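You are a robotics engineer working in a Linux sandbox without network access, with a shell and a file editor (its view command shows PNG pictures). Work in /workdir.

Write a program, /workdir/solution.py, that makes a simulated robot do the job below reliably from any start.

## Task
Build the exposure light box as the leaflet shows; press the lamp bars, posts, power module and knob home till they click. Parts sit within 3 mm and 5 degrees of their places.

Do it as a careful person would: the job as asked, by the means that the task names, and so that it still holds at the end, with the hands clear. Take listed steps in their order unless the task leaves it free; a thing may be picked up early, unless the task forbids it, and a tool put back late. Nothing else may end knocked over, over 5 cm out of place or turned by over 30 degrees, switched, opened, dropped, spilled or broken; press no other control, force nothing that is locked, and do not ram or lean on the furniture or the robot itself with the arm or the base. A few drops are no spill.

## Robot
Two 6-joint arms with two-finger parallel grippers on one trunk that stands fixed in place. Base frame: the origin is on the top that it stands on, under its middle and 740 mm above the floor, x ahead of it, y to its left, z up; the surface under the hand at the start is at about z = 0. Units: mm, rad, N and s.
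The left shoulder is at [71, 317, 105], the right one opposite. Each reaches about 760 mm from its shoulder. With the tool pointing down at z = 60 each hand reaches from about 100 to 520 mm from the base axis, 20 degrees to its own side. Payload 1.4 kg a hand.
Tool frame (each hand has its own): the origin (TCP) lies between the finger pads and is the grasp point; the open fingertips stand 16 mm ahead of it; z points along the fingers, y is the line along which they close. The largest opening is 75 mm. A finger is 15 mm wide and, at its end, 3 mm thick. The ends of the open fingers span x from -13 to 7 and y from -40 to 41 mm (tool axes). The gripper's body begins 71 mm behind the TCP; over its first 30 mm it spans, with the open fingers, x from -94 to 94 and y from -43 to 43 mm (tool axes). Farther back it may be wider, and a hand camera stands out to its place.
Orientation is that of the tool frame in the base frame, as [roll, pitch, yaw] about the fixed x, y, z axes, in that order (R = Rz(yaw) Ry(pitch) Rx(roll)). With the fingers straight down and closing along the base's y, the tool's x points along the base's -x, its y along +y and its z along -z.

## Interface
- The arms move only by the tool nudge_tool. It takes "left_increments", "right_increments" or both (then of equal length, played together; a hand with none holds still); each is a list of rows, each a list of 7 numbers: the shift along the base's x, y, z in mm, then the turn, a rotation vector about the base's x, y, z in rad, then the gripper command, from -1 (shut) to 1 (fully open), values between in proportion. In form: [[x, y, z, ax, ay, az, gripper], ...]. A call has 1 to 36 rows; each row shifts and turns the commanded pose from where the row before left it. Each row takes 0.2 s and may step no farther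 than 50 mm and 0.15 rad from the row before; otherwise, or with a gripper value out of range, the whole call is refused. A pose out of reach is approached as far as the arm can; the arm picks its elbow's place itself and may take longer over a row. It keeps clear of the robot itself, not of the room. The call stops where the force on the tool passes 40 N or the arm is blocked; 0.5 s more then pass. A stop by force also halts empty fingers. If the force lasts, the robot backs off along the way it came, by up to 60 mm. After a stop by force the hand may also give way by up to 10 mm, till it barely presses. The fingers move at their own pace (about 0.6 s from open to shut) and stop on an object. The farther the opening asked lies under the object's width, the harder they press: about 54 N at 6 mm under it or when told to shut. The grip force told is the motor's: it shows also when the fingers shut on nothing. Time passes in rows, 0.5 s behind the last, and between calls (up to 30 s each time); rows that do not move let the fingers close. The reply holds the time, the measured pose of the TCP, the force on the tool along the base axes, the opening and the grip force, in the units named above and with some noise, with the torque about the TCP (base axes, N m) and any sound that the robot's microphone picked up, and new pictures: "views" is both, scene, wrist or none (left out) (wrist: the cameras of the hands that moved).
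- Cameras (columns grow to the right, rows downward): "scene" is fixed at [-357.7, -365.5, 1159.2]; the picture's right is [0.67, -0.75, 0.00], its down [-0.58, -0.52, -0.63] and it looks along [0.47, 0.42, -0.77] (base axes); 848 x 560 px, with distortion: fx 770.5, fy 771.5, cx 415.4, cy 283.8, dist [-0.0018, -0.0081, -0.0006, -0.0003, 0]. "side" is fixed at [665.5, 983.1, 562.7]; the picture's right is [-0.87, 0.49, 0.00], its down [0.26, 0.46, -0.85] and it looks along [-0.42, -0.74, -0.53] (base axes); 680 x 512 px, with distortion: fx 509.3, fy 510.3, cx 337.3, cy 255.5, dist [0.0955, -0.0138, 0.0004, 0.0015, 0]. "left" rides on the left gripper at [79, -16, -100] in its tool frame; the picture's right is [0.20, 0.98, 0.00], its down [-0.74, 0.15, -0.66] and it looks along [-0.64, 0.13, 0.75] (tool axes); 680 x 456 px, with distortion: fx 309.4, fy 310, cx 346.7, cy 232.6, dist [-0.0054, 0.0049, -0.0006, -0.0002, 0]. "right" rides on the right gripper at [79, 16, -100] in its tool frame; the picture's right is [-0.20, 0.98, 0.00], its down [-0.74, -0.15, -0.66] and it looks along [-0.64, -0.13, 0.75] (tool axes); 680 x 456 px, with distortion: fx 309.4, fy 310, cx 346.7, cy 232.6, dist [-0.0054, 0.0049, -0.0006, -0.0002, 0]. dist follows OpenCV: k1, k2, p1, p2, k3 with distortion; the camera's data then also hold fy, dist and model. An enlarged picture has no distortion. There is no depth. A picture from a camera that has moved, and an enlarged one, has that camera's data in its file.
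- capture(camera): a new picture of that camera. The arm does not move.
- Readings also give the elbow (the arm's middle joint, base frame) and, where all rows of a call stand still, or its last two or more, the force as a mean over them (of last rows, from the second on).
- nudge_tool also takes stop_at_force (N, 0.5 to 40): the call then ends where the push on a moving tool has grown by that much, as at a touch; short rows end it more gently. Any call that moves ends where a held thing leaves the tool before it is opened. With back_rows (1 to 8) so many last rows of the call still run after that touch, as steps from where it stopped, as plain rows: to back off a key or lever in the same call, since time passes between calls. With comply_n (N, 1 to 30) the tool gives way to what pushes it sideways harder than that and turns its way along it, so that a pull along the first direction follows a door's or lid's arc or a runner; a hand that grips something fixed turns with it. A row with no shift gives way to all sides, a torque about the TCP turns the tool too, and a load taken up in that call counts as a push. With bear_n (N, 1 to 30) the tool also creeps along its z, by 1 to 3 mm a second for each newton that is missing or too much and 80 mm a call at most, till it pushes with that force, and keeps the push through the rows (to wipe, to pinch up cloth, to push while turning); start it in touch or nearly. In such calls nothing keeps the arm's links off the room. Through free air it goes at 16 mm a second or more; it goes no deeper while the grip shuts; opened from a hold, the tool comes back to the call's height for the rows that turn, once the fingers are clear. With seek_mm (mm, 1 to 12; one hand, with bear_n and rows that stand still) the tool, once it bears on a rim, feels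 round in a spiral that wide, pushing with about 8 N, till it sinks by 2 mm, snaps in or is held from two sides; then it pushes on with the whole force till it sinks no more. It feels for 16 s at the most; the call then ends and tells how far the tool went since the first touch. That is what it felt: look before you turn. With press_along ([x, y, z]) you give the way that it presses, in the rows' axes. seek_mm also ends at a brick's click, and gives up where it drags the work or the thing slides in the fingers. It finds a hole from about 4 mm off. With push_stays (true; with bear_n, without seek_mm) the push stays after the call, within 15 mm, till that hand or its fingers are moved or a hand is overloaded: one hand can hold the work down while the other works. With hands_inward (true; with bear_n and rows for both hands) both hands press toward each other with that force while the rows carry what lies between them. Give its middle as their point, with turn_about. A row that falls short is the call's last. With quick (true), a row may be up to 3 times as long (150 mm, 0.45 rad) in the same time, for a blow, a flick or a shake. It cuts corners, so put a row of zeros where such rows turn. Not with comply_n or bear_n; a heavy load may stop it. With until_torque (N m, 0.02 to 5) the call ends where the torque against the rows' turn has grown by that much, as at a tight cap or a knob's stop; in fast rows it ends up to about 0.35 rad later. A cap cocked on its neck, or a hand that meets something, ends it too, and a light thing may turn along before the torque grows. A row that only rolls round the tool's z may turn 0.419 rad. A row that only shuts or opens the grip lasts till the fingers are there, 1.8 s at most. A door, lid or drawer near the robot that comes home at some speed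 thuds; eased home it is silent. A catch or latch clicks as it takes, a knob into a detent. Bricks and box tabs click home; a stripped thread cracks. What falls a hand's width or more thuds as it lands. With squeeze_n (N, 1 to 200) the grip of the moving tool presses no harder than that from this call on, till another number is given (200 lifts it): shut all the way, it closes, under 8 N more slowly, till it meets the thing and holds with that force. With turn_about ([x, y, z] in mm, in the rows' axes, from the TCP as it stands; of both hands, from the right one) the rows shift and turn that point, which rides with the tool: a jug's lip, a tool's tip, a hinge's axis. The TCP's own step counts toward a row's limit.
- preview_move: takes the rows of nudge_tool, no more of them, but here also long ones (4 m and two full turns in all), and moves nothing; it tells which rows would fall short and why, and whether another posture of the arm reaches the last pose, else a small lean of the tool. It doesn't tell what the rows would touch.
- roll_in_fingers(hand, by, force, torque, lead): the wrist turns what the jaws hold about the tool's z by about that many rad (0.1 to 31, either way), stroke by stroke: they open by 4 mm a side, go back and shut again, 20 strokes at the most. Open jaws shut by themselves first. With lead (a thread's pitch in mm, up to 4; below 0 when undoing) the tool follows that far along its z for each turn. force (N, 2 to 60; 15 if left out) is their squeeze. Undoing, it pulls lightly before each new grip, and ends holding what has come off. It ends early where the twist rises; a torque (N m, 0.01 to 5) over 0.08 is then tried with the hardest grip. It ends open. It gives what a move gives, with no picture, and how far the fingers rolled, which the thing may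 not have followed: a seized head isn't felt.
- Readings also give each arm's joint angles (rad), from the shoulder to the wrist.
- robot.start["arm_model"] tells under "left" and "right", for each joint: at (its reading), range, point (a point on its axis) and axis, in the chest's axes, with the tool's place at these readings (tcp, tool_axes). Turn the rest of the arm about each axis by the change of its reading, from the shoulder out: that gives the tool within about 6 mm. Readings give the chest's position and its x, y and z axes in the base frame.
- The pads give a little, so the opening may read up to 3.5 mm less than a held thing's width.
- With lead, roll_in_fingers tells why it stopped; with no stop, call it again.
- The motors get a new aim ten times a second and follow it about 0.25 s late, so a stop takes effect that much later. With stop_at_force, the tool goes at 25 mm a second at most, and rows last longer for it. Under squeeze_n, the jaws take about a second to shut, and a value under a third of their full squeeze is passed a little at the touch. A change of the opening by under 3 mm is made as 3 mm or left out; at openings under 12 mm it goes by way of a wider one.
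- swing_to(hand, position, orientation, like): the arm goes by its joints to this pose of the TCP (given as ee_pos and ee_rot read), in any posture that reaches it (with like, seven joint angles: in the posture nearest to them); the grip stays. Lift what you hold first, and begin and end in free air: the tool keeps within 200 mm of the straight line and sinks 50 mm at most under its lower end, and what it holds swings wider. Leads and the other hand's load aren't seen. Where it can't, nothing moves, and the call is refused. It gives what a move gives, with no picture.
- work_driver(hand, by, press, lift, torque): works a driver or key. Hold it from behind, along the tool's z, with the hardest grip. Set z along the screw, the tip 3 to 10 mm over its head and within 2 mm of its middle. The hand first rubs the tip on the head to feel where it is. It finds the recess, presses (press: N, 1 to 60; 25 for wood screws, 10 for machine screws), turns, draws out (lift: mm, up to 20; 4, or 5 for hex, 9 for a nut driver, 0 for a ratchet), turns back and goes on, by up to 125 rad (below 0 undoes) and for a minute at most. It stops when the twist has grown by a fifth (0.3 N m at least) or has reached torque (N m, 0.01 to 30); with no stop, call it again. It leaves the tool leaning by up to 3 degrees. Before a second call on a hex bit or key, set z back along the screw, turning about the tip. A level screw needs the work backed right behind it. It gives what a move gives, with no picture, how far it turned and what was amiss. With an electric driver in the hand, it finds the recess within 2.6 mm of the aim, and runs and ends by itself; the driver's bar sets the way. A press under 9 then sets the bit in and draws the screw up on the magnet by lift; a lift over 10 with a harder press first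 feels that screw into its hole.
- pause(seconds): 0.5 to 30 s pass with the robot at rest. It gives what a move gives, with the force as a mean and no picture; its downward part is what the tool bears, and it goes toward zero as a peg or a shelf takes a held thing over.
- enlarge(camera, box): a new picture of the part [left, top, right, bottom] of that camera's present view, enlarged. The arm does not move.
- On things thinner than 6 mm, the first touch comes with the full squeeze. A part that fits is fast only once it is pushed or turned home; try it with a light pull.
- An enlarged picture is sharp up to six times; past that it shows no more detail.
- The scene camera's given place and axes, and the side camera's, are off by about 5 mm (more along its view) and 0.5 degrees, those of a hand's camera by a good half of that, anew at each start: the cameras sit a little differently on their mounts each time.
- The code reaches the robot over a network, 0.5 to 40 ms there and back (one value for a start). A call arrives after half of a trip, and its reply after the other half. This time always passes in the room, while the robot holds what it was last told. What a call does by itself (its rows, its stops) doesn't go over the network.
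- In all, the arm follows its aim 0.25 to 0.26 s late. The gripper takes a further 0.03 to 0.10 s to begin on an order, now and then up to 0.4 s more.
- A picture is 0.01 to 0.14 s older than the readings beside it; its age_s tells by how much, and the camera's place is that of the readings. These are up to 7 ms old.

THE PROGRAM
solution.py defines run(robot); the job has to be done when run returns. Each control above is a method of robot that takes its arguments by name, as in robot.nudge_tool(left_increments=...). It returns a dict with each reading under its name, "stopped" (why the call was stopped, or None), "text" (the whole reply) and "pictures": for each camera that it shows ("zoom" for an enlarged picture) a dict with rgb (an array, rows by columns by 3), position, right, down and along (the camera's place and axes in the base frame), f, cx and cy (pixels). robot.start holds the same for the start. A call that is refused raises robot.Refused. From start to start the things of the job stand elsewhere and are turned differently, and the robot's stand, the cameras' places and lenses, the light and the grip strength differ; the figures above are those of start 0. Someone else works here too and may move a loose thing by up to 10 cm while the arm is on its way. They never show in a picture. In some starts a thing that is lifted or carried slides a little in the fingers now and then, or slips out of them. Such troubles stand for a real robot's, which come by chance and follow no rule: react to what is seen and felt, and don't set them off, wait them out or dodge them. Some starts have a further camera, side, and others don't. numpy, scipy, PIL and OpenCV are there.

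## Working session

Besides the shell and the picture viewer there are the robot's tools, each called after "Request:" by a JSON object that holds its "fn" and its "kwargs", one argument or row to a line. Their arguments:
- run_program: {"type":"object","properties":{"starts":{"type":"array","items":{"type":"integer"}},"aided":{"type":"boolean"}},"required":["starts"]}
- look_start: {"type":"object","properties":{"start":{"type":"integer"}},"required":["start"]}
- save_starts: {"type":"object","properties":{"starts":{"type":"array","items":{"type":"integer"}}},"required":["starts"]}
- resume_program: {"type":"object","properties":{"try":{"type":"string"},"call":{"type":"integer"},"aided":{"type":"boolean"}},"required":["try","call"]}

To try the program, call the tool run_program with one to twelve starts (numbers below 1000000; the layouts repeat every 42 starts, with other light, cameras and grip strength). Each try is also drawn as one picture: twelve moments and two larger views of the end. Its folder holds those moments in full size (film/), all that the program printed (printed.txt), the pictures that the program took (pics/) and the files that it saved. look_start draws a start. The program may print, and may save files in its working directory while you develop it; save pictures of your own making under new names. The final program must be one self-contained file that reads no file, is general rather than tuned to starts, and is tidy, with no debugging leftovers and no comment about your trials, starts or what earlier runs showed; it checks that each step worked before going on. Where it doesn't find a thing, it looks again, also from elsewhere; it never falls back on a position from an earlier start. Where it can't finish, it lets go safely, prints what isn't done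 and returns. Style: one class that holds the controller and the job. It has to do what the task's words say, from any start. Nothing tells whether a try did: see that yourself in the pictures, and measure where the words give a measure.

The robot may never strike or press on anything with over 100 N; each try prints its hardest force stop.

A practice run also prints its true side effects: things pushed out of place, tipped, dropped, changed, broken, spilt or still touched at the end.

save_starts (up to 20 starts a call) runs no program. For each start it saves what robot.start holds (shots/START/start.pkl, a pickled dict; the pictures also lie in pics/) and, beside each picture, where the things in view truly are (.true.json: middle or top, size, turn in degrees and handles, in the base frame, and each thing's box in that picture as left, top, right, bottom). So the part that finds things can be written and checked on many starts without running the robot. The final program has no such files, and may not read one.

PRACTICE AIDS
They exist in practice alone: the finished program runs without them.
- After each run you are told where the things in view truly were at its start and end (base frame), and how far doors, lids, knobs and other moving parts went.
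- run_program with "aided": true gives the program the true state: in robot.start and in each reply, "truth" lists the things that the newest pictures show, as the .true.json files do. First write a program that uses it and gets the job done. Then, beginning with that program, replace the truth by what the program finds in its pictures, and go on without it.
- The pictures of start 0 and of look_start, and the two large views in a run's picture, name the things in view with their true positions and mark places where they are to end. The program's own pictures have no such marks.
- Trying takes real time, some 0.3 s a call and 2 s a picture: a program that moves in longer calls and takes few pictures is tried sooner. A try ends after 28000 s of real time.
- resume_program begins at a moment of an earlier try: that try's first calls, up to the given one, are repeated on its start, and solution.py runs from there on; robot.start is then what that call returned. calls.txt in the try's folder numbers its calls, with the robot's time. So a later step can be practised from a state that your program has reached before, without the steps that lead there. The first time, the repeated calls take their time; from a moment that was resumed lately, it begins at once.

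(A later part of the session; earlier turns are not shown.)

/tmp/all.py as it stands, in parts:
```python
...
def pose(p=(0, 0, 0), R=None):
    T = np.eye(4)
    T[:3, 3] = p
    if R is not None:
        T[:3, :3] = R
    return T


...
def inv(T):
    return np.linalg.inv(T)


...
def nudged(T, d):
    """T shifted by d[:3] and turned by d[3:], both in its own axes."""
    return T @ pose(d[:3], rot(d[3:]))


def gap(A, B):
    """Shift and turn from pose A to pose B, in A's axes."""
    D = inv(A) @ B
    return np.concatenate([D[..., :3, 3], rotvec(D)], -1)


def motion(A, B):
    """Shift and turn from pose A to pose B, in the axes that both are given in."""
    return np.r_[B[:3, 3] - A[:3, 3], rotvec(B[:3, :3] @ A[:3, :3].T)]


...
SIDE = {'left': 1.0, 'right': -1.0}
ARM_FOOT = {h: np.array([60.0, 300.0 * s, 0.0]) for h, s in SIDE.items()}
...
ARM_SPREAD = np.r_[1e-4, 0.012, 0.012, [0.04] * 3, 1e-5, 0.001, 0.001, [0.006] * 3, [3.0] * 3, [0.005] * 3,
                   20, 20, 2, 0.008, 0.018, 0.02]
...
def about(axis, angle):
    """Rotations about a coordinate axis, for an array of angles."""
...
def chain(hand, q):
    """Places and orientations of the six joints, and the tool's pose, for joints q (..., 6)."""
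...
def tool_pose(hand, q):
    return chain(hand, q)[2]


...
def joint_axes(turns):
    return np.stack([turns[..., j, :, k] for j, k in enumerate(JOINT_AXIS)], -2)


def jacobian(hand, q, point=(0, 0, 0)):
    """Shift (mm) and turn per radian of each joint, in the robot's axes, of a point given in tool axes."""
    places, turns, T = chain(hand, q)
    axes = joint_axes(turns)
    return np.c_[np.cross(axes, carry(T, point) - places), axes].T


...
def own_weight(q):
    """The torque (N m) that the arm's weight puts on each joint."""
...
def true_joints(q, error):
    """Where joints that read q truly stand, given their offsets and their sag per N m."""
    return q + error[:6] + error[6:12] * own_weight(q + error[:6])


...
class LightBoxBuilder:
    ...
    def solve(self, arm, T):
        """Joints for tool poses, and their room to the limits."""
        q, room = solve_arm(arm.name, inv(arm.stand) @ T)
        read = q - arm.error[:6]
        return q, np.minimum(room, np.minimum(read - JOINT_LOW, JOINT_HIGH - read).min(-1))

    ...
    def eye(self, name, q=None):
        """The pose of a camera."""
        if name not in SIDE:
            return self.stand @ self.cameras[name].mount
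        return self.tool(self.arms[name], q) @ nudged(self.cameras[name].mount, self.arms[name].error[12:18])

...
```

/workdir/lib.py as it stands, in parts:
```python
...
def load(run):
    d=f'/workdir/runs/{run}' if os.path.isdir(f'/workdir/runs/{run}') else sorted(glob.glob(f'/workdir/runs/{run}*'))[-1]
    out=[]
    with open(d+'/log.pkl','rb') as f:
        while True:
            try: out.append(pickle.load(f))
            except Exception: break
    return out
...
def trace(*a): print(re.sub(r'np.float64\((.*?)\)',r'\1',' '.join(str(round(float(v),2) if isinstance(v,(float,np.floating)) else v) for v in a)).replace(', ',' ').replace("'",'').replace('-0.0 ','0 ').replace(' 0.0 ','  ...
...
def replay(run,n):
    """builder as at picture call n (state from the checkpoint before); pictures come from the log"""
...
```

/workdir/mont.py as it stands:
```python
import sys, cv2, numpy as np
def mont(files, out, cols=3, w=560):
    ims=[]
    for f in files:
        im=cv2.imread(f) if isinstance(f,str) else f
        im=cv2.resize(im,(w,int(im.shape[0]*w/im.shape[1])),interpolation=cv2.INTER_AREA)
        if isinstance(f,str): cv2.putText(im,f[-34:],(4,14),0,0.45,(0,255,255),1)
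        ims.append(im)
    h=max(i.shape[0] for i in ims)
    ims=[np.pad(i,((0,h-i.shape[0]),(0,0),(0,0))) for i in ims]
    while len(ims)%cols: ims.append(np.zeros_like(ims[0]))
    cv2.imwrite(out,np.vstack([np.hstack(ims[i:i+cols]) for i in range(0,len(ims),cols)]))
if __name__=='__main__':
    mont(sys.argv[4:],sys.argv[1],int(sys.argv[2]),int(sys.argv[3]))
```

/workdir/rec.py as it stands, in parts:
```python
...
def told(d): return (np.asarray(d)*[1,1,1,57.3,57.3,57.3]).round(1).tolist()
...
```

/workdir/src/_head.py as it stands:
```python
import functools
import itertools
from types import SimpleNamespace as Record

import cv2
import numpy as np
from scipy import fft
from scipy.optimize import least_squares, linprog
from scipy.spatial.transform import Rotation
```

```bash
cd /workdir && cat mock.py lib.py ed.py pv.py t34.py t35.py t36.py; nproc; ls runs
```

```text
# kinematic dry run of the job flow (no physics, no vision): python3 mock.py START
import sys,lib
from lib import *
s=int(sys.argv[1]); b=ideal(s); lines=[]
lib.trace=lambda *a: lines.append(a); lib.told=lambda d:d; lib.off=lambda *a:''; lib.checkpoint=lambda b:0
class M:
    Refused=ValueError
    def __init__(m): m.T={h:tool_pose(h,parked(h)) for h in SIDE}; m.o={h:11. for h in SIDE}; m.t=0; m.n=0; m.w=0
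    def nudge_tool(m,**k):
        r=dict(stopped=None,text='',heard='snap'); m.n+=1
        for h in SIDE:
            for row in k.get(h+'_increments',[]):
                m.T[h]=turned(m.T[h],np.array(row[:6]),m.T[h][:3,3]); m.o[h]=(row[6]+1)*37.5 if row[6]>-1 else m.w-1; m.t+=.2
            q=solve_arm(h,m.T[h])[0]; g=-SIDE[h]
            r.update({h+'_ee_pos':m.T[h][:3,3],h+'_ee_rot':Rotation.from_matrix(m.T[h][:3,:3]).as_euler('xyz'),h+'_ft_force':[0,0,0],h+'_ft_torque':[0,0,0],h+'_opening':m.o[h],h+'_finger_force':50,
                      h+'_joint angles':[g*q[0],q[1],0,q[2]+np.pi/2,q[3],-g*q[4]+np.pi/2,g*q[5]]})
        m.t+=.5; return r
b.robot=m=M(); b.absorb(m.nudge_tool())
for a in b.arms.values(): a.aim=a.goal=a.read
plan=b.plan
def p(*a,**k):
    r=plan(*a,**k); m.w=r.width; return r
b.plan=p; b.pictures=lambda *a,**k:[]
lib.examine=lambda form,T,*a,**k:Record(pose=T,share=1,colour=1,amount=500,doubt=np.zeros(6),views=[],evidence=100)
import time; t=time.time()
try: b.build()
except BaseException:
    for l in lines[-4:]: print(*l)
    raise
for l in lines:
    if l[0] in sys.argv[2:]: print(*l)
print(s,'ok',m.n,'calls',round(m.t),'s; cpu',round(time.time()-t),sum(l[0]=='travel:' for l in lines),'detours')
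import glob
_src=''.join(open(f).read() for f in ['/workdir/src/_head.py']+sorted(glob.glob('/workdir/src/[a-y]*.py')))
open('/tmp/all.py','w').write(_src); exec(compile(_src,'/tmp/all.py','exec'))
np.set_printoptions(precision=2,suppress=True,linewidth=170)
import pickle, json, os
def load(run):
    d=f'/workdir/runs/{run}' if os.path.isdir(f'/workdir/runs/{run}') else sorted(glob.glob(f'/workdir/runs/{run}*'))[-1]
    out=[]
    with open(d+'/log.pkl','rb') as f:
        while True:
            try: out.append(pickle.load(f))
            except Exception: break
    return out
def dec(p):
    return dict(p,rgb=np.ascontiguousarray(cv2.imdecode(p['rgb'],1)[...,::-1])) if p['rgb'].ndim<3 else p
def overlay(shot, items, scale=2, crop=None):
    im=np.clip(shot.image[...,::-1],0,255).astype(np.uint8).copy()
    im[shot.hidden>0]=(im[shot.hidden>0]*0.75+np.array([50,0,0])).astype(np.uint8)
    im=cv2.resize(im,None,fx=scale,fy=scale,interpolation=cv2.INTER_CUBIC)
    for k,(form,idx,T) in enumerate(items):
        if len(idx)<2: continue
        uv,n=drawn(shot,form,idx,T); t,_,q,_=match_edges(shot,form,idx,T,1.7)
        for p,tt,qq in zip(uv,t,q):
            c=(0,255,0) if qq>0.15 and np.linalg.norm(p-tt)<1.2 else (0,0,255)
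            cv2.circle(im,tuple(int(round(v)) for v in ((p+.5)*scale-.5)*8),8,c,-1,cv2.LINE_AA,3)
    if crop is not None: im=im[int(crop[1]*scale):int(crop[3]*scale),int(crop[0]*scale):int(crop[2]*scale)]
    return im
def readT(r,h): return pose(r[h+'_ee_pos'],Rotation.from_euler('xyz',r[h+'_ee_rot']).as_matrix())
from mont import mont
def bundle(builder, p0, items, iters=4, reach=3, fixed=(), quiet=False):
    """items: list of [shot, T_cam_obj, bodies(in object frame)]"""
    p=dict(p0); names=[k for k in p if k not in fixed]
    for it in range(iters):
        form=builder(**p); dforms=[builder(**{**p,k:p[k]+1e-4}) for k in names]
        H=np.eye(len(names))*1e-2; g=np.zeros(len(names))
        for item in items:
            shot,T,bodies=item; shot.pose=inv(T); idx=showing(shot,form,np.eye(4),bodies)
            if len(idx)<10: continue
            x,_,s=fit_edges([(shot,form,idx,lambda x:nudged(T,x))],[10]*3+[.02]*3,(reach,reach)); T=item[1]=nudged(T,x)
            t,n,q,room=match_edges(shot,form,idx,T,reach)
            f=lambda F,TT:((project(shot,carry(TT,F.points[idx]))-t)*n).sum(1)
            r=f(form,T); w=q*room/(1+(r/(reach/2))**2)**2
            A=np.stack([(f(F,T)-r)/1e-4 for F in dforms],1); B=np.stack([(f(form,nudged(T,d))-r)/1e-4 for d in np.eye(6)*1e-4],1)
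            A=A-B@np.linalg.solve(B.T@(B*w[:,None])+1e-6*np.eye(6),B.T@(A*w[:,None]))
            H+=A.T@(A*w[:,None]); g+=A.T@(w*r)
        d=-np.linalg.solve(H,g); sd=np.sqrt(np.diag(inv(H)))
        for k,dd in zip(names,d): p[k]+=dd
    if not quiet: print({k:f'{p[k]:.2f}+-{s:.2f}' for k,s in zip(names,sd)})
    return p
def true_kit(things):
    P=np.array([t['centre'][:2] for t in things if t['name']=='corner post']); Wl=np.array([t['centre'][:2] for t in things if 'wall' in t['name']])
    a,b=np.array([394.5,-94]),np.array([-289.5,-160]); d=P.mean(0)-Wl.mean(0)
    yaw=np.arctan2(d[1],d[0])-np.arctan2(*(a-b)[::-1]); o=(P.mean(0)+Wl.mean(0))/2-rot(EZ*yaw)[:2,:2]@((a+b)/2)
    return flat(*o,0,yaw)
def shots(s):
    return pickle.load(open(f'/workdir/shots/{s}/start.pkl','rb')), json.load(open(f'/workdir/shots/{s}/pics/000_scene.true.json'))['things']
import re
def trace(*a): print(re.sub(r'np.float64\((.*?)\)',r'\1',' '.join(str(round(float(v),2) if isinstance(v,(float,np.floating)) else v) for v in a)).replace(', ',' ').replace("'",'').replace('-0.0 ','0 ').replace(' 0.0 ',' 0 '))
def builder(start):
    return LightBoxBuilder(Record(start=start))
def fat(d):
    s=Record(**d); s.image=cv2.imdecode(d['image'],-1).astype(np.float32)/200; s.hidden=cv2.imdecode(d['hidden'],-1)
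    s.doubt=HAND_DOUBT if s.name in SIDE else FIXED_DOUBT
    s.gx=cv2.Sobel(s.image,cv2.CV_32F,1,0,scale=0.125); s.gy=cv2.Sobel(s.image,cv2.CV_32F,0,1,scale=0.125); return s
def survey(s,run='011'):
    S=pickle.load(open(f'/workdir/runs/{run}_start{s}/survey.pkl','rb')); return S,[fat(d) for d in S['shots']]
def all_things(s):
    out={}
    for f in glob.glob(f'/workdir/shots/{s}/pics/*.true.json'):
        for t in json.load(open(f))['things']: out[(t['name'],*t['centre'])]=t
    return list(out.values())
def truth_pose(t,sort,K):
    R=rot(EZ*(np.radians(t['yaw'])+heading(K)))@(rot(EX*np.pi/2) if 45<t['tilt']<135 else np.eye(3))
    mid=sort.middle.copy(); mid[2]=t['size'][2]/2
    T=pose(carry(K,t['centre'])-R@mid,R)
    return laid(sort,T) if 2<t['tilt']<45 else T
def sym_gap(k,A,B):
    d=carry(B,k.middle)-carry(A,k.middle); a=min((motion(A@t,B)[3:] for t in k.turns),key=np.linalg.norm); return np.r_[d,np.degrees(a)].round(1)
def crop_overlay(shot,form,T,bodies=(),size=480,pad=12,dots=True):
    C=inv(shot.pose)@T; uv=project(shot,carry(C,form.points)); c=(uv.min(0)+uv.max(0))/2; h=np.ptp(uv,axis=0).max()/2+pad
    h=min(h,340); k=size/(2*h)
    M=np.array([[k,0,-(c[0]-h)*k],[0,k,-(c[1]-h)*k]])
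    src=np.clip((np.clip(shot.image[...,::-1],0,255)/255)**0.75*255,0,255).astype(np.uint8)
    im=cv2.warpAffine(src,M,(size,size),flags=cv2.INTER_CUBIC)
    idx=showing(shot,form,T,bodies)
    if len(idx)>1 and dots:
        p,n=drawn(shot,form,idx,C); sl=max(1.2,0.4*fineness(shot,T[:3,3])); t,q,_=match_edges(shot,form,idx,C,sl+.5)
        for a,tt,qq in zip(p,t,q):
            cv2.circle(im,tuple(int(round(v)) for v in (M@np.r_[a,1])*8),8,(0,255,0) if qq>0.12 and abs(tt)<sl else (0,0,255),-1,cv2.LINE_AA,3)
    return im
def grid(ims,cols,out='m1.png'):
    ims=list(ims); ims+=[ims[0]*0]*(-len(ims)%cols); cv2.imwrite('/workdir/'+out,np.vstack([np.hstack(ims[i:i+cols]) for i in range(0,len(ims),cols)]))
def surveyed(s,run='011'):
    S,sh=survey(s,run); st,_=shots(s); b=builder(st); b.stand=S['stand']
    for k,a in S['arms'].items(): vars(b.arms[k]).update(a)
    b.fixtures=[(np.eye(4), np.array([box])) for box in (TABLE, MAT, BACK_WALL, PLATE)] + [LEAFLET]
    return b,sh
def ideal(s):
    st,_=shots(s); th=all_things(s); b=builder(st); b.stand=K=inv(true_kit(th)); kinds={k.name:k for k in b.kinds}
    for a in b.arms.values(): a.stand=K; a.read=parked(a.name)
    b.fixtures=[(np.eye(4), np.array([box])) for box in (TABLE, MAT, BACK_WALL, PLATE)] + [LEAFLET]
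    for (f,boxes,m),at in zip(kit_racks(b.kinds),((-289.5,-160,9),(394.5,-94,9))): b.fixtures.append((pose(at),boxes))
    for t in th: next(p for p in b.parts if p.kind.name==t['name'] and p.pose is None).pose=truth_pose(t,kinds[t['name']],K)
    return b

_logs={}; _pickle=pickle
def logged(run):
    if run not in _logs: _logs.clear(); _logs[run]={l[0]:l for l in load(run)}
    return _logs[run]
def kit_from_seats(b,L):
    A=[];B=[]
    for t in {(t['name'],*t['centre']):t for n in sorted(L)[-150:] for t in L[n][3].get('truth') or []}.values():
        k=next(k for k in b.kinds if k.name==t['name']); c=carry(b.K,t['centre'])
        for s in k.seats:
            if k.clicks and np.linalg.norm(carry(s,k.middle)-c)<3.5: A.append(t['centre'][0]+1j*t['centre'][1]); B.append(s[0,3]+1j*s[1,3])
    if len(A)<5: return b.K
    A,B=np.array(A),np.array(B); y=np.angle(((B-B.mean())*(A-A.mean()).conj()).sum()); o=B.mean()-A.mean()*np.exp(1j*y); return flat(o.real,o.imag,0,y)
_rec=open('/workdir/rec.py').read(); exec(_rec[_rec.index('def told'):]); _R=Record(n=0,truth=None)
def replay(run,n):
    """builder as at picture call n (state from the checkpoint before); pictures come from the log"""
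    L=logged(run); c=max(k for k in (int(f.split('_')[-1][:-3]) for f in glob.glob(f'/workdir/runs/{run}/state_*.gz')) if k<n)
    while L[n][1]!='nudge_tool': n-=1
    pics={}; m=n+1
    while m in L and L[m][1]!='nudge_tool': pics[L[m][2]['camera']]=dec(list(L[m][3]['pictures'].values())[0]); m+=1
    get=lambda camera,box=None: dict(pictures={'zoom':pics[camera],camera:pics[camera]})
    b=restore(Record(enlarge=get,capture=get,nudge_tool=lambda **k:L[n][3]),run,c); b.absorb(L[n][3]); _R.truth=[t for k in range(n,m) for t in L[k][3].get('truth') or []]
    if hasattr(b,'K'): b.K=kit_from_seats(b,L)
    b.pictures=lambda names,points,margin:b.__dict__.__setitem__('shots',[b.register(b.picture(k,points),points.mean(0)) for k in pics]) or b.shots
    return b
import glob
def sub(name,*pairs):
    p=glob.glob(f'/workdir/src/{name}*.py')[0] if not name.endswith('.py') else '/workdir/'+name
    s=open(p).read()
    for a,b in zip(pairs[::2],pairs[1::2]):
        assert s.count(a)==1,(s.count(a),a)
        s=s.replace(a,b)
    open(p,'w').write(s)
def method(name,meth,text):
    """replace a whole def (method or function)"""
    import re
    p=glob.glob(f'/workdir/src/{name}*.py')[0]; s=open(p).read()
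    m=re.search(r'^( *)def %s\(.*?(?=\n+(?:\1(?:def |# ---|@)|\S)|\n*\Z)'%meth,s,re.S|re.M); assert m,meth
    open(p,'w').write(s[:m.start()]+text.strip('\n')+s[m.end():])
# pv.py RUN cols width call call ... : montage of the pictures of these calls
import sys
from lib import *
L={l[0]:l for l in load(sys.argv[1])}; ims=[]; w=int(sys.argv[3])
for a in sys.argv[4:]:
    lo,hi=(a.split('-')*2)[:2]
    for n in range(int(lo),int(hi)+1):
        for k,p in L[n][3]['pictures'].items():
            im=cv2.resize(dec(p)['rgb'][...,::-1],(w,w*2//3),interpolation=cv2.INTER_AREA); im=((im/255.)**0.7*255).astype(np.uint8)
            cv2.putText(im,f"{n} {L[n][2].get('camera')}",(4,16),0,.55,(0,255,255),1); ims.append(im)
grid(ims,int(sys.argv[2]))
# all registered hand shots of a run -> D_run.pkl
import sys,lib
from lib import *
lib.trace=lambda *a:0
run=sys.argv[1]; L=logged(run); D=[]
ns=[n for n in L if n>70 and L[n][1]!='nudge_tool' and L[n][2]['camera'] in SIDE]
for n in ns:
    b=replay(run,n); h=L[n][2]['camera']; arm=b.arms[h]; pad=carry(b.tool(arm),PAD)
    if np.abs(pad[:2]).max()>200: continue
    s=b.picture(h); e=s.pose; s=b.register(s,pad)
    if s.note[2]>150 and s.note[3]>.65:
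        D.append((n,h,arm.read,s.pose,s.doubt,pad,arm.part and arm.part.kind.name))
        print(n,h[0],arm.read,own_weight(arm.read)[3:],told(motion(b.tool(arm),s.pose@inv(e)@b.tool(arm))),s.note[3],arm.part and arm.part.kind.name[:6])
pickle.dump((D,b.sightings,b.stand,{h:b.cameras[h].mount for h in SIDE}),open(f'D_{run}.pkl','wb'))
from lib import *
run='019_start5'; L=logged(run); D,S,stand,mounts=pickle.load(open(f'D_{run}.pkl','rb')); b=replay(run,105); arm=b.arms['left']
for n,h,q,e in [(0,s.arm.name,s.read,s.eye) for s in S]+[d[:4] for d in D]:
    if h=='left' and n<620:
        arm.read=q; T=b.tool(arm); m=n
        while m and L[m][1]!='nudge_tool': m-=1
        r=L[m][3]; trace(n,q,T[:3,3].round(),told(motion(T,e@inv(b.eye(h))@T)),*((r['left_ft_force'],r['left_ft_torque'],r['chest position'],told(motion(tool_pose(h,joints_of(h,r['left_joint angles'])),readT(r,h)))[:3]) if n else ()))
from lib import *
for run in ('019_start5','019_start3'):
  L=logged(run); D,S,stand,mounts=pickle.load(open(f'D_{run}.pkl','rb')); b=replay(run,105)
  for H in SIDE:
    arm=b.arms[H]; rows=[]
    for n,h,q,e in [(0,s.arm.name,s.read,s.eye) for s in S]+[d[:4] for d in D]:
        if h==H and n<620:
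            arm.read=q; T=b.tool(arm); true=inv(b.K)@e@inv(b.eye(h))@T; R=tool_pose(h,q); Z=rot(EZ*q[0])
            d=motion(R,true); m=motion(R,inv(b.K)@T); rows.append((np.linalg.norm(R[:2,3]-ARM_FOOT[h][:2]).round(),R[2,3].round(),n,(d[:3]).round(1),round(np.linalg.norm(d[:3]),1),'model',(m[:3]).round(1),round(np.linalg.norm(m[:3]),1)))
    if H=='left' or run[-1]=='5':
      print(run,H)
      for r in sorted(rows,key=lambda r:r[0])[::-1][:(19 if (H,run[-1])==('left','5') else 7)]: trace(*r)
2
001_start0
004_start0
005_start12
005_start14
005_start16
005_start2
005_start28
006_start0
009_start0
010_start0
010_start11
010_start14
010_start2
010_start21
010_start28
011_start0
011_start11
011_start14
011_start2
011_start23
011_start28
012_start3
013_start3
014_start3
015_start3
016_start3
017_start3
018_start3
018_start5
019_start3
019_start5
```

```bash
cd /workdir && python3 t35.py | cut -c1-150; grep -n "^\[[0-9]* t[0-9]*\] \(left\|right\)" runs/01[1-9]*/trace.txt | cut -c1-220
```

```text
0 [-0.87 -0.34  0.04  0.97  0.6   1.64] [-97. -73. 351.] [1.3 0 -0.3 -0.1 0.2 0.0]
0 [-0.46 -0.57  0.19  1.06 -0.71 -0.71] [ -15. -237.  316.] [-0.2 0.8 0.1 0 -0.2 0.1]
0 [-1.33  0.33 -0.51  1.2   0.64 -1.71] [ 194. -162.  240.] [-0.1 0.1 -0.3 0 0.1 -0.1]
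0 [-0.96 -0.55  0.55  0.37  0.27 -1.54] [  58. -142.  272.] [-0.3 -0.1 0.2 -0.1 -0.1 -0.1]
0 [-0.55 -0.32 -0.18  1.   -0.04 -1.79] [-14. -98. 393.] [-0.7 -0.3 0 0.0 -0.1 -0.0]
0 [ 0.13 -0.11 -0.16  1.2  -0.36  1.55] [-262.  -36.  280.] [-0.2 -0.6 0.2 0.1 -0.1 0.1]
0 [-0.39 -0.5   0.54  0.56 -0.13  1.63] [-131.  -47.  227.] [-0.6 0.4 0.4 0 -0.1 0.1]
0 [ 0.05  0.37 -0.3   1.22 -0.7  -1.72] [-128.   50.  222.] [1.1 0.4 0.4 0.1 0.2 -0.2]
89 [-0.51  0.73 -0.53  1.12 -0.33  1.13] [-5. 54. 63.] [0 -1.5 0.4 0.2 0.3 -0.1] [0.3 0 -1.0] [0.0 0.02 0.03] [0.1 0 105.0] [0.0 0.3 0.2]
105 [-0.51  0.77 -0.72  1.28 -0.32  1.14] [-4. 58. 92.] [-0.7 -5.0 -0.7 -0.2 0.4 0.1] [-2.0 1.2 -0.1] [0.03 -0.03 -0.01] [0.1 0 105.0] [0.2 -0.2 0.1]
132 [-0.55  0.57 -0.29  1.02 -0.32  1.09] [-4. 18. 66.] [1.3 0.5 -0.2 0 -0.3 -0.1] [0.2 -0.3 0.5] [-0.03 -0.04 0.01] [0.1 0 105.0] [-0.2 0 0.1]
149 [-0.55  0.56 -0.39  1.12 -0.31  1.08] [-4. 18. 95.] [-0.3 1.1 -0.3 0 -0.3 0.0] [-1.3 0.1 -0.7] [-0.03 -0.02 -0.01] [0.1 0 105.0] [-0.1 -0.2 -0.1]
250 [-0.84 -0.15  0.52  0.99 -0.14  0.81] [ -59. -195.   83.] [1.3 1.1 0.6 -0.2 -0.2 -0.1] [1.0 0.1 -1.1] [-0.02 -0.01 0.02] [0.1 0 105.0] [0.1 -0.3 0
257 [-0.67  0.08  0.35  0.94 -0.16  0.98] [ -57. -121.   68.] [2.0 1.2 -0.1 0.2 -0.2 -0.1] [1.4 -1.0 -0.6] [-0.03 0.02 0.03] [0.1 0 105.0] [-0.1 0.3 0
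272 [-0.67  0.08  0.24  1.07 -0.15  0.98] [ -59. -119.   98.] [1.0 1.2 -0.2 0.2 -0.1 -0.0] [-1.1 0.5 -0.7] [-0.01 -0.02 -0.05] [0.1 0 105.0] [0.0 0.3 
519 [-0.31  0.7  -0.68  1.19 -0.86  1.24] [ -8.  80. 146.] [-0.8 -5.8 -2.1 -0.3 0 0.2] [0.4 -0.9 -0.5] [0.03 0.01 -0.01] [0.1 0 105.0] [0.2 -0.3 -0.2]
524 [-0.32  0.74 -0.77  1.26 -0.85  1.24] [ -7.  81. 151.] [-1.2 -7.6 -3.1 -0.4 0 0.2] [1.5 -0.1 0.1] [-0.02 -0.01 0.0] [0.1 0 105.0] [0.1 0.2 -0.4]
529 [-0.32  0.74 -0.8   1.27 -0.83  1.22] [ -6.  81. 155.] [-1.2 -7.7 -3.3 -0.4 0 0.2] [1.9 -0.7 -0.2] [0.01 0 0.02] [0.1 0 105.0] [0 0.5 0.2]
568 [-0.67  0.2  -0.09  1.14 -0.29  0.95] [ -4. -80. 149.] [0.6 0.5 -0.2 0.1 0 -0.1] [0.0 -0.1 -0.4] [0.0 0.01 0.05] [0.1 0 105.0] [0.1 0 -0.2]
574 [-0.67  0.23 -0.14  1.19 -0.28  0.96] [ -3. -79. 149.] [0.6 0.8 -0.2 0.1 0 -0.1] [-0.3 -0.3 -0.4] [-0.01 0.01 0.0] [0.1 0 105.0] [-0.3 0.3 0.3]
585 [-0.67  0.22 -0.09  1.14 -0.29  0.97] [ -4. -80. 140.] [0.8 0.8 0.5 0.1 -0.1 -0.1] [-1.3 -0.6 -0.7] [0.02 -0.04 0.02] [0.1 0 105.0] [-0.2 -0.2 0.0
609 [-0.38  0.26 -0.17  1.05  0.11 -0.27] [-107.   -4.  153.] [0.1 0.9 -0.7 0.1 -0.1 -0.0] [1.2 0.2 -0.1] [0.03 -0.01 0.07] [0.1 0 105.0] [0 0.1 0.2]
615 [-0.38  0.28 -0.2   1.07  0.1  -0.27] [-106.   -2.  152.] [-1.0 1.2 -0.7 0 0 0.1] [0.1 0.5 0.4] [0.04 -0.01 0.1] [0.1 0 105.0] [-0.1 -0.3 -0.4]
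runs/019_start3/trace.txt:9:[19 t42] left [-0.   -0.85  0.03 -2.95  0.82 -0.92] [0.   0.02 0.01 0.31 0.5  0.08] [ 0.35 -2.58 -2.72] [-0.12 -0.05 -0.06] [-21.95   0.66   0.74] [ 0.14  0.29 -0.25]
runs/019_start3/trace.txt:18:[36 t80] right [-0.    0.1   0.25 -0.58  1.58 -1.39] [0.   0.04 0.04 0.27 0.11 0.21] [1.64 4.21 1.21] [-0.17  0.37  0.23] [-7.63 -1.55  0.77] [-0.14 -0.7  -0.25]
runs/019_start5/trace.txt:9:[19 t44] left [ 0.    0.16  1.03  4.73 -0.26  0.48] [-0.    0.04  0.01  0.17  0.29  0.25] [-0.54 -1.45 -2.25] [ 0.04 -0.03  0.  ] [25.28  5.86 -1.52] [ 0.29 -0.91  0.23]
runs/019_start5/trace.txt:18:[36 t81] right [ 0.    0.53  0.12 -2.64 -0.55 -0.76] [0.   0.02 0.   0.14 0.37 0.12] [-0.16  1.7  -2.54] [-0.57  0.06  0.04] [-3.5   4.02  1.32] [-0.22 -1.02  0.51]
```

```bash
cd /workdir && cat > t37.py <<'E'
from lib import *
def jac(h,q):
    J=jacobian(h,q).copy(); J[:3]/=1000; return J
def models(name,h,q,e,stand,extra):
    foot=pose(ARM_FOOT[h])
    if name=='base': return nudged(stand@foot,e[18:24])@inv(foot)@tool_pose(h,true_joints(q,e))
    S=nudged(stand@foot,extra[1:7])@inv(foot)
    X=nudged(foot,e[18:24])@inv(foot)
    qt=true_joints(q,e); T=X@tool_pose(h,qt); lam=extra[0]
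    n=int(name[-1]); 
    if name.startswith('dls'):
        for _ in range(n):
            J=jac(h,qt); d=motion(tool_pose(h,qt),T)*[1e-3,1e-3,1e-3,1,1,1]
            qt=qt+J.T@np.linalg.solve(J@J.T+lam**2*np.eye(6),d)
        return S@tool_pose(h,qt)
    if name.startswith('inv'):   # the step is taken from the true posture
        q0=qt
        for _ in range(12):
            p=qt; goal=inv(X)@tool_pose(h,qt)
            for _ in range(n):
                J=jac(h,p); d=motion(tool_pose(h,p),goal)*[1e-3,1e-3,1e-3,1,1,1]
                p=p+J.T@np.linalg.solve(J@J.T+lam**2*np.eye(6),d)
            qt=qt+0.7*(q0-p)
        return S@tool_pose(h,qt)
for run in ('019_start5','019_start3'):
  D,S,stand,mounts=pickle.load(open(f'D_{run}.pkl','rb')); b=replay(run,105)
  print('K vs stand',told(gap(b.K,stand)))
  for H in SIDE:
    arm=b.arms[H]; obs=[(q,e) for n,h,q,e in [(0,s.arm.name,s.read,s.eye) for s in S]+[d[:4] for d in D] if h==H and n<620]
    print(run,H,len(obs),'arm stand vs true',told(gap(b.K@pose(ARM_FOOT[H]),arm.stand@pose(ARM_FOOT[H]))), 'min q3',min(q[2] for q,_ in obs))
    for name in ('base','dls1','inv1'):
        sp=np.r_[ARM_SPREAD,0.03,1,1,1,.002,.002,.002]
        def res(u,raw=False):
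            x=u*sp; e=x[:24]; ex=x[24:]+np.r_[0.03,np.zeros(6)]; M=nudged(mounts[H],e[12:18])
            r=np.array([motion(models(name,H,q,e,b.K,ex),c@inv(M)) for q,c in obs])
            return r if raw else np.r_[u,(r/[.5,.5,.5,.002,.002,.002]).ravel()]
        f=least_squares(res,np.zeros(len(sp)),max_nfev=15); x=f.x*sp; r=res(f.x,True)
        trace(' ',name,round(f.cost),told(r.std(0)),np.abs(r[:,:3]).max().round(1),'lam',round(x[24]*1000+30),np.degrees(x[:6]),told(x[18:24]))
E
time python3 t37.py
```

```text
K vs stand [-3.4, -3.7, 0.0, 0.0, 0.0, -0.5]
019_start5 left 23 arm stand vs true [24.4, 1.5, -1.5, 0.3, -0.9, -0.2] min q3 -0.7956715923018933
  base 391 [0.9 2.1 1.0 0.2 0.2 0.1] 5.1 lam 30 [-0.    0.99 -1.58  6.31 -0.13  0.34] [22.2 3.4 -6.9 0.4 -0.7 -0.4]
  dls1 164 [0.8 0.8 0.6 0.2 0.2 0.1] 1.9 lam 28 [-0.    0.52  0.14  5.2  -0.35  0.35] [28.1 1.4 -0.5 0.2 -1.0 -0.3]
  inv1 153 [0.8 0.6 0.7 0.2 0.2 0.1] 1.6 lam 44 [ 0.    0.17  0.45  5.28 -0.27  0.36] [28.8 0.8 -2.8 0.3 -1.1 -0.3]
019_start5 right 16 arm stand vs true [-9.3, -0.1, 1.3, -0.2, -1.0, 0.0] min q3 -0.9828862482703065
  base 43 [0.4 0.6 0.3 0.1 0.1 0.1] 1.5 lam 30 [ 0.    0.56 -0.06 -2.73 -0.5  -0.86] [-10.3 -0.3 1.5 -0.3 -0.9 -0.0]
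  dls1 44 [0.5 0.6 0.4 0.1 0.1 0.1] 1.2 lam 10 [ 0.    0.55  0.03 -2.75 -0.45 -0.88] [-9.8 0.1 1.2 -0.3 -0.8 -0.1]
  inv1 52 [0.4 0.7 0.3 0.1 0.1 0.1] 1.8 lam 2 [-0.    0.51 -0.04 -2.75 -0.55 -0.83] [-8.4 -0.4 1.5 -0.2 -0.7 0.0]
K vs stand [8.3, 1.2, 0.0, 0.0, 0.0, -0.1]
019_start3 left 20 arm stand vs true [-13.0, 1.8, 0.7, 0.1, 0.3, -0.4] min q3 -0.49430852200575914
  base 75 [0.9 0.4 0.4 0.1 0.1 0.1] 3.1 lam 30 [-0.   -0.97  0.07 -3.13  0.91 -0.82] [-12.6 1.0 1.6 0 0.3 -0.4]
  dls1 74 [0.9 0.4 0.4 0.1 0.1 0.1] 3.2 lam 11 [-0.   -0.87 -0.05 -3.12  0.91 -0.82] [-13.0 0.8 1.1 0 0.3 -0.4]
  inv1 79 [0.9 0.5 0.4 0.1 0.1 0.1] 3.1 lam 6 [-0.   -1.07  0.21 -3.16  0.9  -0.82] [-11.6 1.1 1.5 -0.1 0.3 -0.4]
019_start3 right 8 arm stand vs true [0.0, -0.4, 0.8, -0.1, -0.7, -0.4] min q3 -0.871893930331367
  base 33 [0.3 0.9 0.6 0.1 0.1 0.1] 1.7 lam 30 [-0.    0.08  0.25 -0.62  1.54 -1.5 ] [-0.5 0.3 0.4 -0.1 -0.5 -0.4]
  dls1 33 [0.3 0.9 0.6 0.1 0.1 0.1] 1.7 lam 21 [-0.    0.04  0.29 -0.61  1.53 -1.5 ] [-0.2 0.6 0.4 -0.1 -0.5 -0.4]
  inv1 33 [0.3 0.9 0.6 0.1 0.1 0.1] 1.7 lam 22 [-0.    0.07  0.27 -0.63  1.54 -1.5 ] [-0.4 0.3 0.4 -0.1 -0.5 -0.4]
real	1m38.256s
user	1m38.339s
sys	0m0.084s
```

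```bash
cd /workdir && cat > t38.py <<'E'
from lib import *
def jac(h,q):
    places, turns, T = chain(h, q); axes = joint_axes(turns)
    return np.concatenate([np.cross(axes, T[:,None,:3,3] - places)/1000, axes],-1).swapaxes(1,2)
def models(name,lam,h,q,e,stand):
    foot=pose(ARM_FOOT[h]); qt=true_joints(q,e)
    if name=='base': return nudged(stand@foot,e[18:24])@inv(foot)@tool_pose(h,qt)
    S=nudged(stand@foot,np.r_[e[24:27],e[21:24]])@inv(foot)
    J=jac(h,q if 'r' in name else qt); d=np.r_[e[18:21]/1000,0,0,0]
    if 'p' in name: J=J[:,:3]; d=d[:3]
    if '3' in name: J=J*[1,1,1,0,0,0]
    if 'w' in name: J=J*np.array([1,1,1,.3,.3,.3])[:,None]
    dq=(J.swapaxes(1,2)@(np.linalg.inv(J@J.swapaxes(1,2)+lam**2*np.eye(len(d)))@d)[...,None])[...,0]
    return S@tool_pose(h,qt+dq)
data=[]
for run in ('019_start5','019_start3'):
  D,S,stand,mounts=pickle.load(open(f'D_{run}.pkl','rb')); b=replay(run,105)
  for H in SIDE:
    obs=[(q,e) for n,h,q,e in [(0,s.arm.name,s.read,s.eye) for s in S]+[d[:4] for d in D] if h==H and n<620]
    data.append((H,np.array([o[0] for o in obs]),np.array([o[1] for o in obs]),b.K,mounts[H]))
pickle.dump(data,open('cal.pkl','wb'))
for name,lams in (('base',[0]),('f',[0,.01,.02,.03]),('fr',[0,.01,.02,.03]),('frw',[.01,.02]),('pr',[0,.02]),('p3r',[0,.02])):
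  for lam in lams:
    out=[]
    for H,q,c,K,mount in data:
        sp=np.r_[ARM_SPREAD,1,1,1]; sp[20]=10
        def res(u,raw=False):
            e=u*sp; r=gap(models(name,lam,H,q,e,K),c@inv(nudged(mount,e[12:18])))
            return r if raw else np.r_[u,(r/[.5,.5,.5,.002,.002,.002]).ravel()]
        f=least_squares(res,np.zeros(len(sp)),max_nfev=15); x=f.x*sp; r=res(f.x,True); out.append((round(f.cost),np.abs(r[:,:3]).max().round(1),told(x[18:24])))
    trace(name,lam,sum(o[0] for o in out),[o[:2] for o in out],out[0][2],out[1][2])
E
time python3 t38.py
```

```text
base 0 534 [(384 5.0) (42 1.5) (75 3.1) (33 1.5)] [22.3 3.4 -7.6 0.4 -0.7 -0.4] [-10.4 -0.3 1.6 -0.3 -0.9 -0.0]
f 0 318 [(170 1.9) (42 1.2) (73 3.1) (33 1.5)] [27.9 0.6 0.8 0.3 -1.1 -0.3] [-9.9 0.3 2.0 -0.3 -0.9 -0.0]
f 0.01 317 [(168 1.8) (42 1.2) (74 3.1) (33 1.5)] [27.8 0.8 0.6 0.3 -1.1 -0.3] [-10.3 0 1.8 -0.3 -0.9 -0.0]
f 0.02 318 [(166 1.9) (45 1.8) (74 3.2) (33 1.5)] [27.3 1.1 -0.2 0.3 -1.1 -0.3] [-10.7 -0.6 1.5 -0.3 -0.8 -0.0]
f 0.03 329 [(166 1.9) (54 2.2) (76 3.3) (33 1.5)] [26.5 1.3 -1.3 0.3 -1.1 -0.3] [-9.1 0.2 2.5 -0.3 -0.9 -0.0]
fr 0 304 [(154 1.6) (42 1.2) (75 3.1) (33 1.5)] [30.4 -2.4 0.7 0.1 -1.6 -0.2] [-9.9 0.2 2.0 -0.3 -0.9 -0.0]
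fr 0.01 303 [(153 1.6) (42 1.3) (75 3.1) (33 1.5)] [30.3 -2.2 0.5 0.1 -1.6 -0.2] [-10.3 -0.1 1.7 -0.3 -0.9 -0.0]
fr 0.02 305 [(151 1.7) (45 1.8) (76 3.2) (33 1.5)] [29.9 -1.8 -0.3 0.2 -1.5 -0.2] [-10.7 -0.7 1.5 -0.3 -0.8 -0.0]
fr 0.03 317 [(151 1.8) (55 2.2) (78 3.2) (33 1.5)] [29.2 -1.3 -1.5 0.2 -1.5 -0.3] [-8.9 0.2 2.5 -0.3 -0.9 -0.0]
frw 0.01 315 [(165 1.7) (42 1.3) (75 3.1) (33 1.5)] [30.4 -2.3 0.6 0.1 -1.6 -0.3] [-10.4 -0.1 1.7 -0.3 -0.9 -0.0]
frw 0.02 358 [(203 2.1) (47 1.8) (75 3.2) (33 1.5)] [29.8 -1.8 -0.5 0.2 -1.5 -0.3] [-10.6 -0.3 1.8 -0.3 -0.8 -0.1]
pr 0 868 [(611 4.9) (84 1.6) (141 2.8) (32 1.4)] [-0.9 0.4 2.6 0.5 -0.3 -0.3] [-0.4 0.4 0.6 -0.2 -1.1 0.0]
pr 0.02 868 [(611 4.9) (84 1.6) (141 2.8) (32 1.4)] [-0.9 0.3 2.6 0.5 -0.3 -0.3] [-0.4 0.4 0.6 -0.2 -1.1 0.0]
p3r 0 857 [(601 4.7) (83 1.6) (143 2.8) (30 1.3)] [-1.5 1.4 1.9 0.5 -0.3 -0.3] [-0.3 0 0.9 -0.2 -1.1 0.0]
p3r 0.02 858 [(602 4.7) (83 1.6) (143 2.8) (30 1.3)] [-1.4 1.4 2.0 0.5 -0.3 -0.3] [-0.3 0 0.9 -0.2 -1.1 0.0]
real	0m7.923s
user	0m7.982s
sys	0m0.096s
```

```bash
cd /workdir && cat > t39.py <<'E'
from lib import *
def jac(h,q):
    places, turns, T = chain(h, q); axes = joint_axes(turns)
    return np.concatenate([np.cross(axes, T[:,None,:3,3] - places)/1000, axes],-1).swapaxes(1,2)
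def models(name,lam,h,q,e,stand):
    foot=pose(ARM_FOOT[h]); qt=true_joints(q,e)
    S=nudged(stand@foot,np.r_[e[24:27],e[21:24]])@inv(foot)
    err=(tool_pose(h,qt if 'g' in name else q+e[:6])-tool_pose(h,q))[:,:3,3]
    c=e[18:21]*np.ones((len(q),1))
    if 'y' in name: c=(about(2,q[:,0])@e[18:21])
    d=c*('c' in name)-err*e[27]*('k' in name)
    if 'x' in name: d=d+(tool_pose(h,q)[:,:3,3]-ARM_FOOT[h]-(350,0,150))@e[28:37].reshape(3,3)
    J=jac(h,q if 'r' in name else qt); d=np.c_[d/1000,0*d]
    dq=(J.swapaxes(1,2)@(np.linalg.inv(J@J.swapaxes(1,2)+lam**2*np.eye(6))@d[...,None]))[...,0]
    if 's' in name: dq=dq+q*e[28:34]
    if 'b' in name: dq=dq+np.tanh(own_weight(qt)/0.05)*e[28:34]
    return S@tool_pose(h,qt+dq)
data=pickle.load(open('cal.pkl','rb'))
for name in ('cr','kr','ckr','ckgr','ycr','cxr','csr','cbr','cb'):
    out=[]; lam=.012
    for H,q,c,K,mount in data:
        sp=np.r_[ARM_SPREAD,1,1,1,1,[.02]*9]; sp[20]=10
        def res(u,raw=False):
            e=u*sp; r=gap(models(name,lam,H,q,e,K),c@inv(nudged(mount,e[12:18])))
            return r if raw else np.r_[u,(r/[.5,.5,.5,.002,.002,.002]).ravel()]
        f=least_squares(res,np.zeros(len(sp)),max_nfev=15); x=f.x*sp; r=res(f.x,True); out.append((round(f.cost),np.abs(r[:,:3]).max().round(1),round(x[27],2),told(x[18:24]),(x[28:34]*1000).round(1)))
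        if name=='cr' and len(out)==1: print((r*[1,1,1,57,57,57]).round(1).T)
    trace(name,sum(o[0] for o in out),[o[:3] for o in out],out[0][3],*([o[4] for o in out] if 's' in name or 'b' in name else []))
E
time python3 t39.py
```

```text
[[-1.1 -0.2 -0.6  0.8  0.2  1.1  0.8  1.2 -0.7 -0.9 -0.9  0.4 -0.2 -0.9  0.   0.5  0.5  0.2  0.3  0.1 -0.2  0.  -0.3]
 [ 0.5  1.  -0.2  0.1 -0.1  0.1 -0.2 -0.7  0.3 -0.9  0.6  1.6 -0.  -0.3 -0.1 -1.5 -1.4 -1.   0.   0.4  0.2  0.2  1.3]
 [ 0.3  0.8 -0.1 -0.3  0.1 -1.  -0.8 -0.4 -0.6 -0.9  0.7  0.  -0.   0.6  0.6 -0.4 -0.5 -0.5  0.4  0.4 -0.2  0.8  0.9]
 [ 0.1 -0.2  0.1  0.1  0.1 -0.2 -0.  -0.1 -0.1  0.2  0.   0.   0.1 -0.2 -0.2  0.1  0.2  0.1 -0.1 -0.1 -0.1  0.1 -0.1]
 [ 0.2  0.   0.2  0.1 -0.  -0.   0.1 -0.1  0.2  0.3 -0.3 -0.3 -0.1 -0.1 -0.1 -0.   0.   0.  -0.  -0.  -0.1 -0.   0. ]
 [ 0.2  0.2 -0.1  0.1  0.2 -0.  -0.   0.2  0.2 -0.2  0.1 -0.   0.1  0.2  0.1 -0.4 -0.5 -0.5  0.2  0.1  0.2 -0.  -0.1]]
cr 302 [(152 1.6 0.0) (42 1.4 0.0) (75 3.1 0.0) (33 1.5 0.0)] [30.2 -2.1 0.3 0.1 -1.6 -0.2]
kr 872 [(614 4.9 -0.09) (82 1.5 0.14) (144 2.7 0.05) (32 1.5 0.1)] [0.0 0 0.0 0.4 -0.4 -0.3]
ckr 295 [(147 1.5 0.06) (41 1.3 0.05) (75 3.0 0.03) (32 1.5 0.1)] [30.2 -2.1 0.8 0.1 -1.6 -0.2]
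ckgr 295 [(146 1.5 0.06) (42 1.3 0.05) (75 3.0 0.03) (32 1.5 0.07)] [30.2 -2.1 0.9 0.1 -1.6 -0.2]
ycr 785 [(552 4.3 0.0) (69 1.6 0.0) (132 2.8 0.0) (32 1.6 0.0)] [2.3 4.4 -3.8 0.6 -0.4 -0.5]
cxr 255 [(134 1.6 0.0) (35 1.0 0.0) (60 2.3 -0.0) (26 1.6 -0.0)] [28.4 -1.1 2.3 0.2 -1.4 -0.3]
csr 278 [(134 1.7 -0.0) (39 1.3 -0.0) (73 3.0 0.0) (32 1.5 0.0)] [30.5 -1.9 0.3 0.2 -1.4 -0.1] [ 3.7  3.2 -1.9  5.4 -2.  -1.1] [-1.5 -2.2  0.5  2.  -5.1 -0.3] [-1.2  5.6 -0.1 -0.7 -2.8 -0.3] [-0.5 -0.6 -2.6 -3.3 -1.5 -0. ]
cbr 288 [(148 1.7 -0.0) (41 1.4 -0.0) (67 2.9 -0.0) (32 1.6 -0.0)] [30.1 -1.8 0.3 0.2 -1.5 -0.3] [ 0.   6.8  5.8 19.7  0.3  1.5] [ 0.   7.5  0.  -5.5  0.2  0.8] [  0.  -14.1  -0.4  -0.4   3.1  -0.6] [ 0.   1.1  3.4 -3.4  2.7 -0.1]
cb 283 [(145 1.7 0.0) (41 1.3 -0.0) (65 2.9 -0.0) (32 1.6 -0.0)] [29.5 0.2 -0.5 0.3 -1.2 -0.3] [ -0.  -12.1   2.3  59.4   0.9   1.4] [ 0.   9.   3.7 -7.5  0.7  0.7] [-0.  -0.1 14.   1.2  3.2 -0.4] [-0.   0.8  3.3 -4.   2.7 -0.1]
real	0m8.076s
user	0m8.221s
sys	0m0.028s
```

```bash
cd /workdir && cat > t40.py <<'E'
from lib import *
def jac(h,q):
    places, turns, T = chain(h, q); axes = joint_axes(turns)
    return np.concatenate([np.cross(axes, T[:,None,:3,3] - places)/1000, axes],-1).swapaxes(1,2)
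def models(w,lam,h,q,e,stand,its):
    foot=pose(ARM_FOOT[h]); q0=qt=true_joints(q,e)
    S=nudged(stand@foot,np.r_[e[24:27],e[21:24]])@inv(foot)
    for k in range(its):
        J=jac(h,qt)*np.array([1,1,1,w,w,w])[:,None]
        new=q0+(J.swapaxes(1,2)@(np.linalg.inv(J@J.swapaxes(1,2)+lam**2*np.eye(6))@np.r_[e[18:21]/1000,0,0,0])[...,None])[...,0]
        qt=new if k==0 else (new*.7+qt*.3)
    return S@tool_pose(h,qt)
data=pickle.load(open('cal.pkl','rb'))
for its,w,lam in [(8,1,l) for l in (.02,.032,.04,.05,.07)]+[(8,.3,l) for l in (.02,.032,.05)]+[(8,3,l) for l in (.032,.05)]+[(1,3,.02),(1,3,.04)]:
    out=[]
    for H,q,c,K,mount in data:
        sp=np.r_[ARM_SPREAD,1,1,1]; sp[20]=10
        def res(u,raw=False):
            e=u*sp; r=gap(models(w,lam,H,q,e,K,its),c@inv(nudged(mount,e[12:18])))
            return r if raw else np.r_[u,(r/[.5,.5,.5,.002,.002,.002]).ravel()]
        f=least_squares(res,np.zeros(len(sp)),max_nfev=25); x=f.x*sp; r=res(f.x,True); out.append((round(f.cost),np.abs(r[:,:3]).max().round(1),told(x[18:24])))
    trace(its,w,lam*1000,sum(o[0] for o in out),[o[:2] for o in out],out[0][2],out[1][2])
print(data[1][1][:,2].round(2))
E
time python3 t40.py
```

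```text
8 1 20.0 537 [(374 4.5) (50 2.0) (80 3.1) (33 1.5)] [18.9 5.0 -11.6 0.4 -0.6 -0.4] [-9.0 0.2 2.6 -0.3 -0.9 -0.0]
8 1 32.0 359 [(186 2.4) (57 2.1) (83 3.2) (33 1.5)] [29.3 1.5 -4.1 0.2 -0.9 -0.4] [-8.0 0.8 3.2 -0.2 -0.9 -0.0]
8 1 40.0 340 [(160 1.9) (62 2.1) (85 3.3) (33 1.5)] [28.3 0.6 -4.7 0.2 -1.0 -0.3] [-7.1 1.2 3.5 -0.2 -0.9 -0.0]
8 1 50.0 355 [(166 1.9) (67 2.0) (90 3.4) (32 1.5)] [26.8 -0.1 -6.0 0.2 -1.0 -0.3] [-5.9 1.3 3.6 -0.2 -1.0 -0.0]
8 1 70.0 419 [(210 2.2) (75 1.9) (102 3.4) (32 1.5)] [24.4 -1.8 -8.1 0.2 -1.0 -0.3] [-4.1 0.8 3.1 -0.2 -1.0 -0.0]
8 0.3 20.0 555 [(392 4.5) (50 2.0) (80 3.1) (33 1.5)] [18.2 5.3 -11.7 0.4 -0.7 -0.5] [-9.2 0.3 2.7 -0.3 -0.9 -0.0]
8 0.3 32.0 504 [(332 3.7) (57 2.0) (82 3.2) (33 1.5)] [22.7 4.3 -8.9 0.3 -0.8 -0.6] [-8.5 1.0 3.2 -0.3 -0.9 -0.1]
8 0.3 50.0 527 [(335 3.3) (67 2.0) (92 3.3) (33 1.5)] [22.5 2.3 -8.3 0.3 -0.8 -0.6] [-6.6 1.6 3.1 -0.2 -0.9 -0.1]
8 3 32.0 346 [(173 2.4) (57 2.1) (83 3.2) (33 1.5)] [29.1 1.0 -3.9 0.2 -0.9 -0.3] [-8.0 0.8 3.2 -0.2 -0.9 -0.0]
8 3 50.0 347 [(157 1.9) (67 2.0) (91 3.4) (32 1.5)] [26.4 -0.5 -6.0 0.2 -1.0 -0.3] [-5.8 1.3 3.6 -0.2 -1.0 -0.0]
1 3 20.0 315 [(163 1.8) (45 1.8) (74 3.2) (33 1.5)] [27.3 1.1 -0.3 0.3 -1.1 -0.3] [-10.7 -0.6 1.4 -0.3 -0.8 -0.0]
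1 3 40.0 341 [(166 1.9) (62 2.2) (80 3.4) (33 1.5)] [25.4 0.9 -2.6 0.3 -1.1 -0.3] [-7.1 1.1 3.4 -0.3 -0.9 -0.0]
[ 0.18 -0.58 -0.69  0.6   0.14  0.22  0.14 -0.35 -0.81 -0.98 -0.55 -0.67 -0.1  -0.55 -0.16 -0.44]
real	0m13.111s
user	0m13.228s
sys	0m0.052s
```

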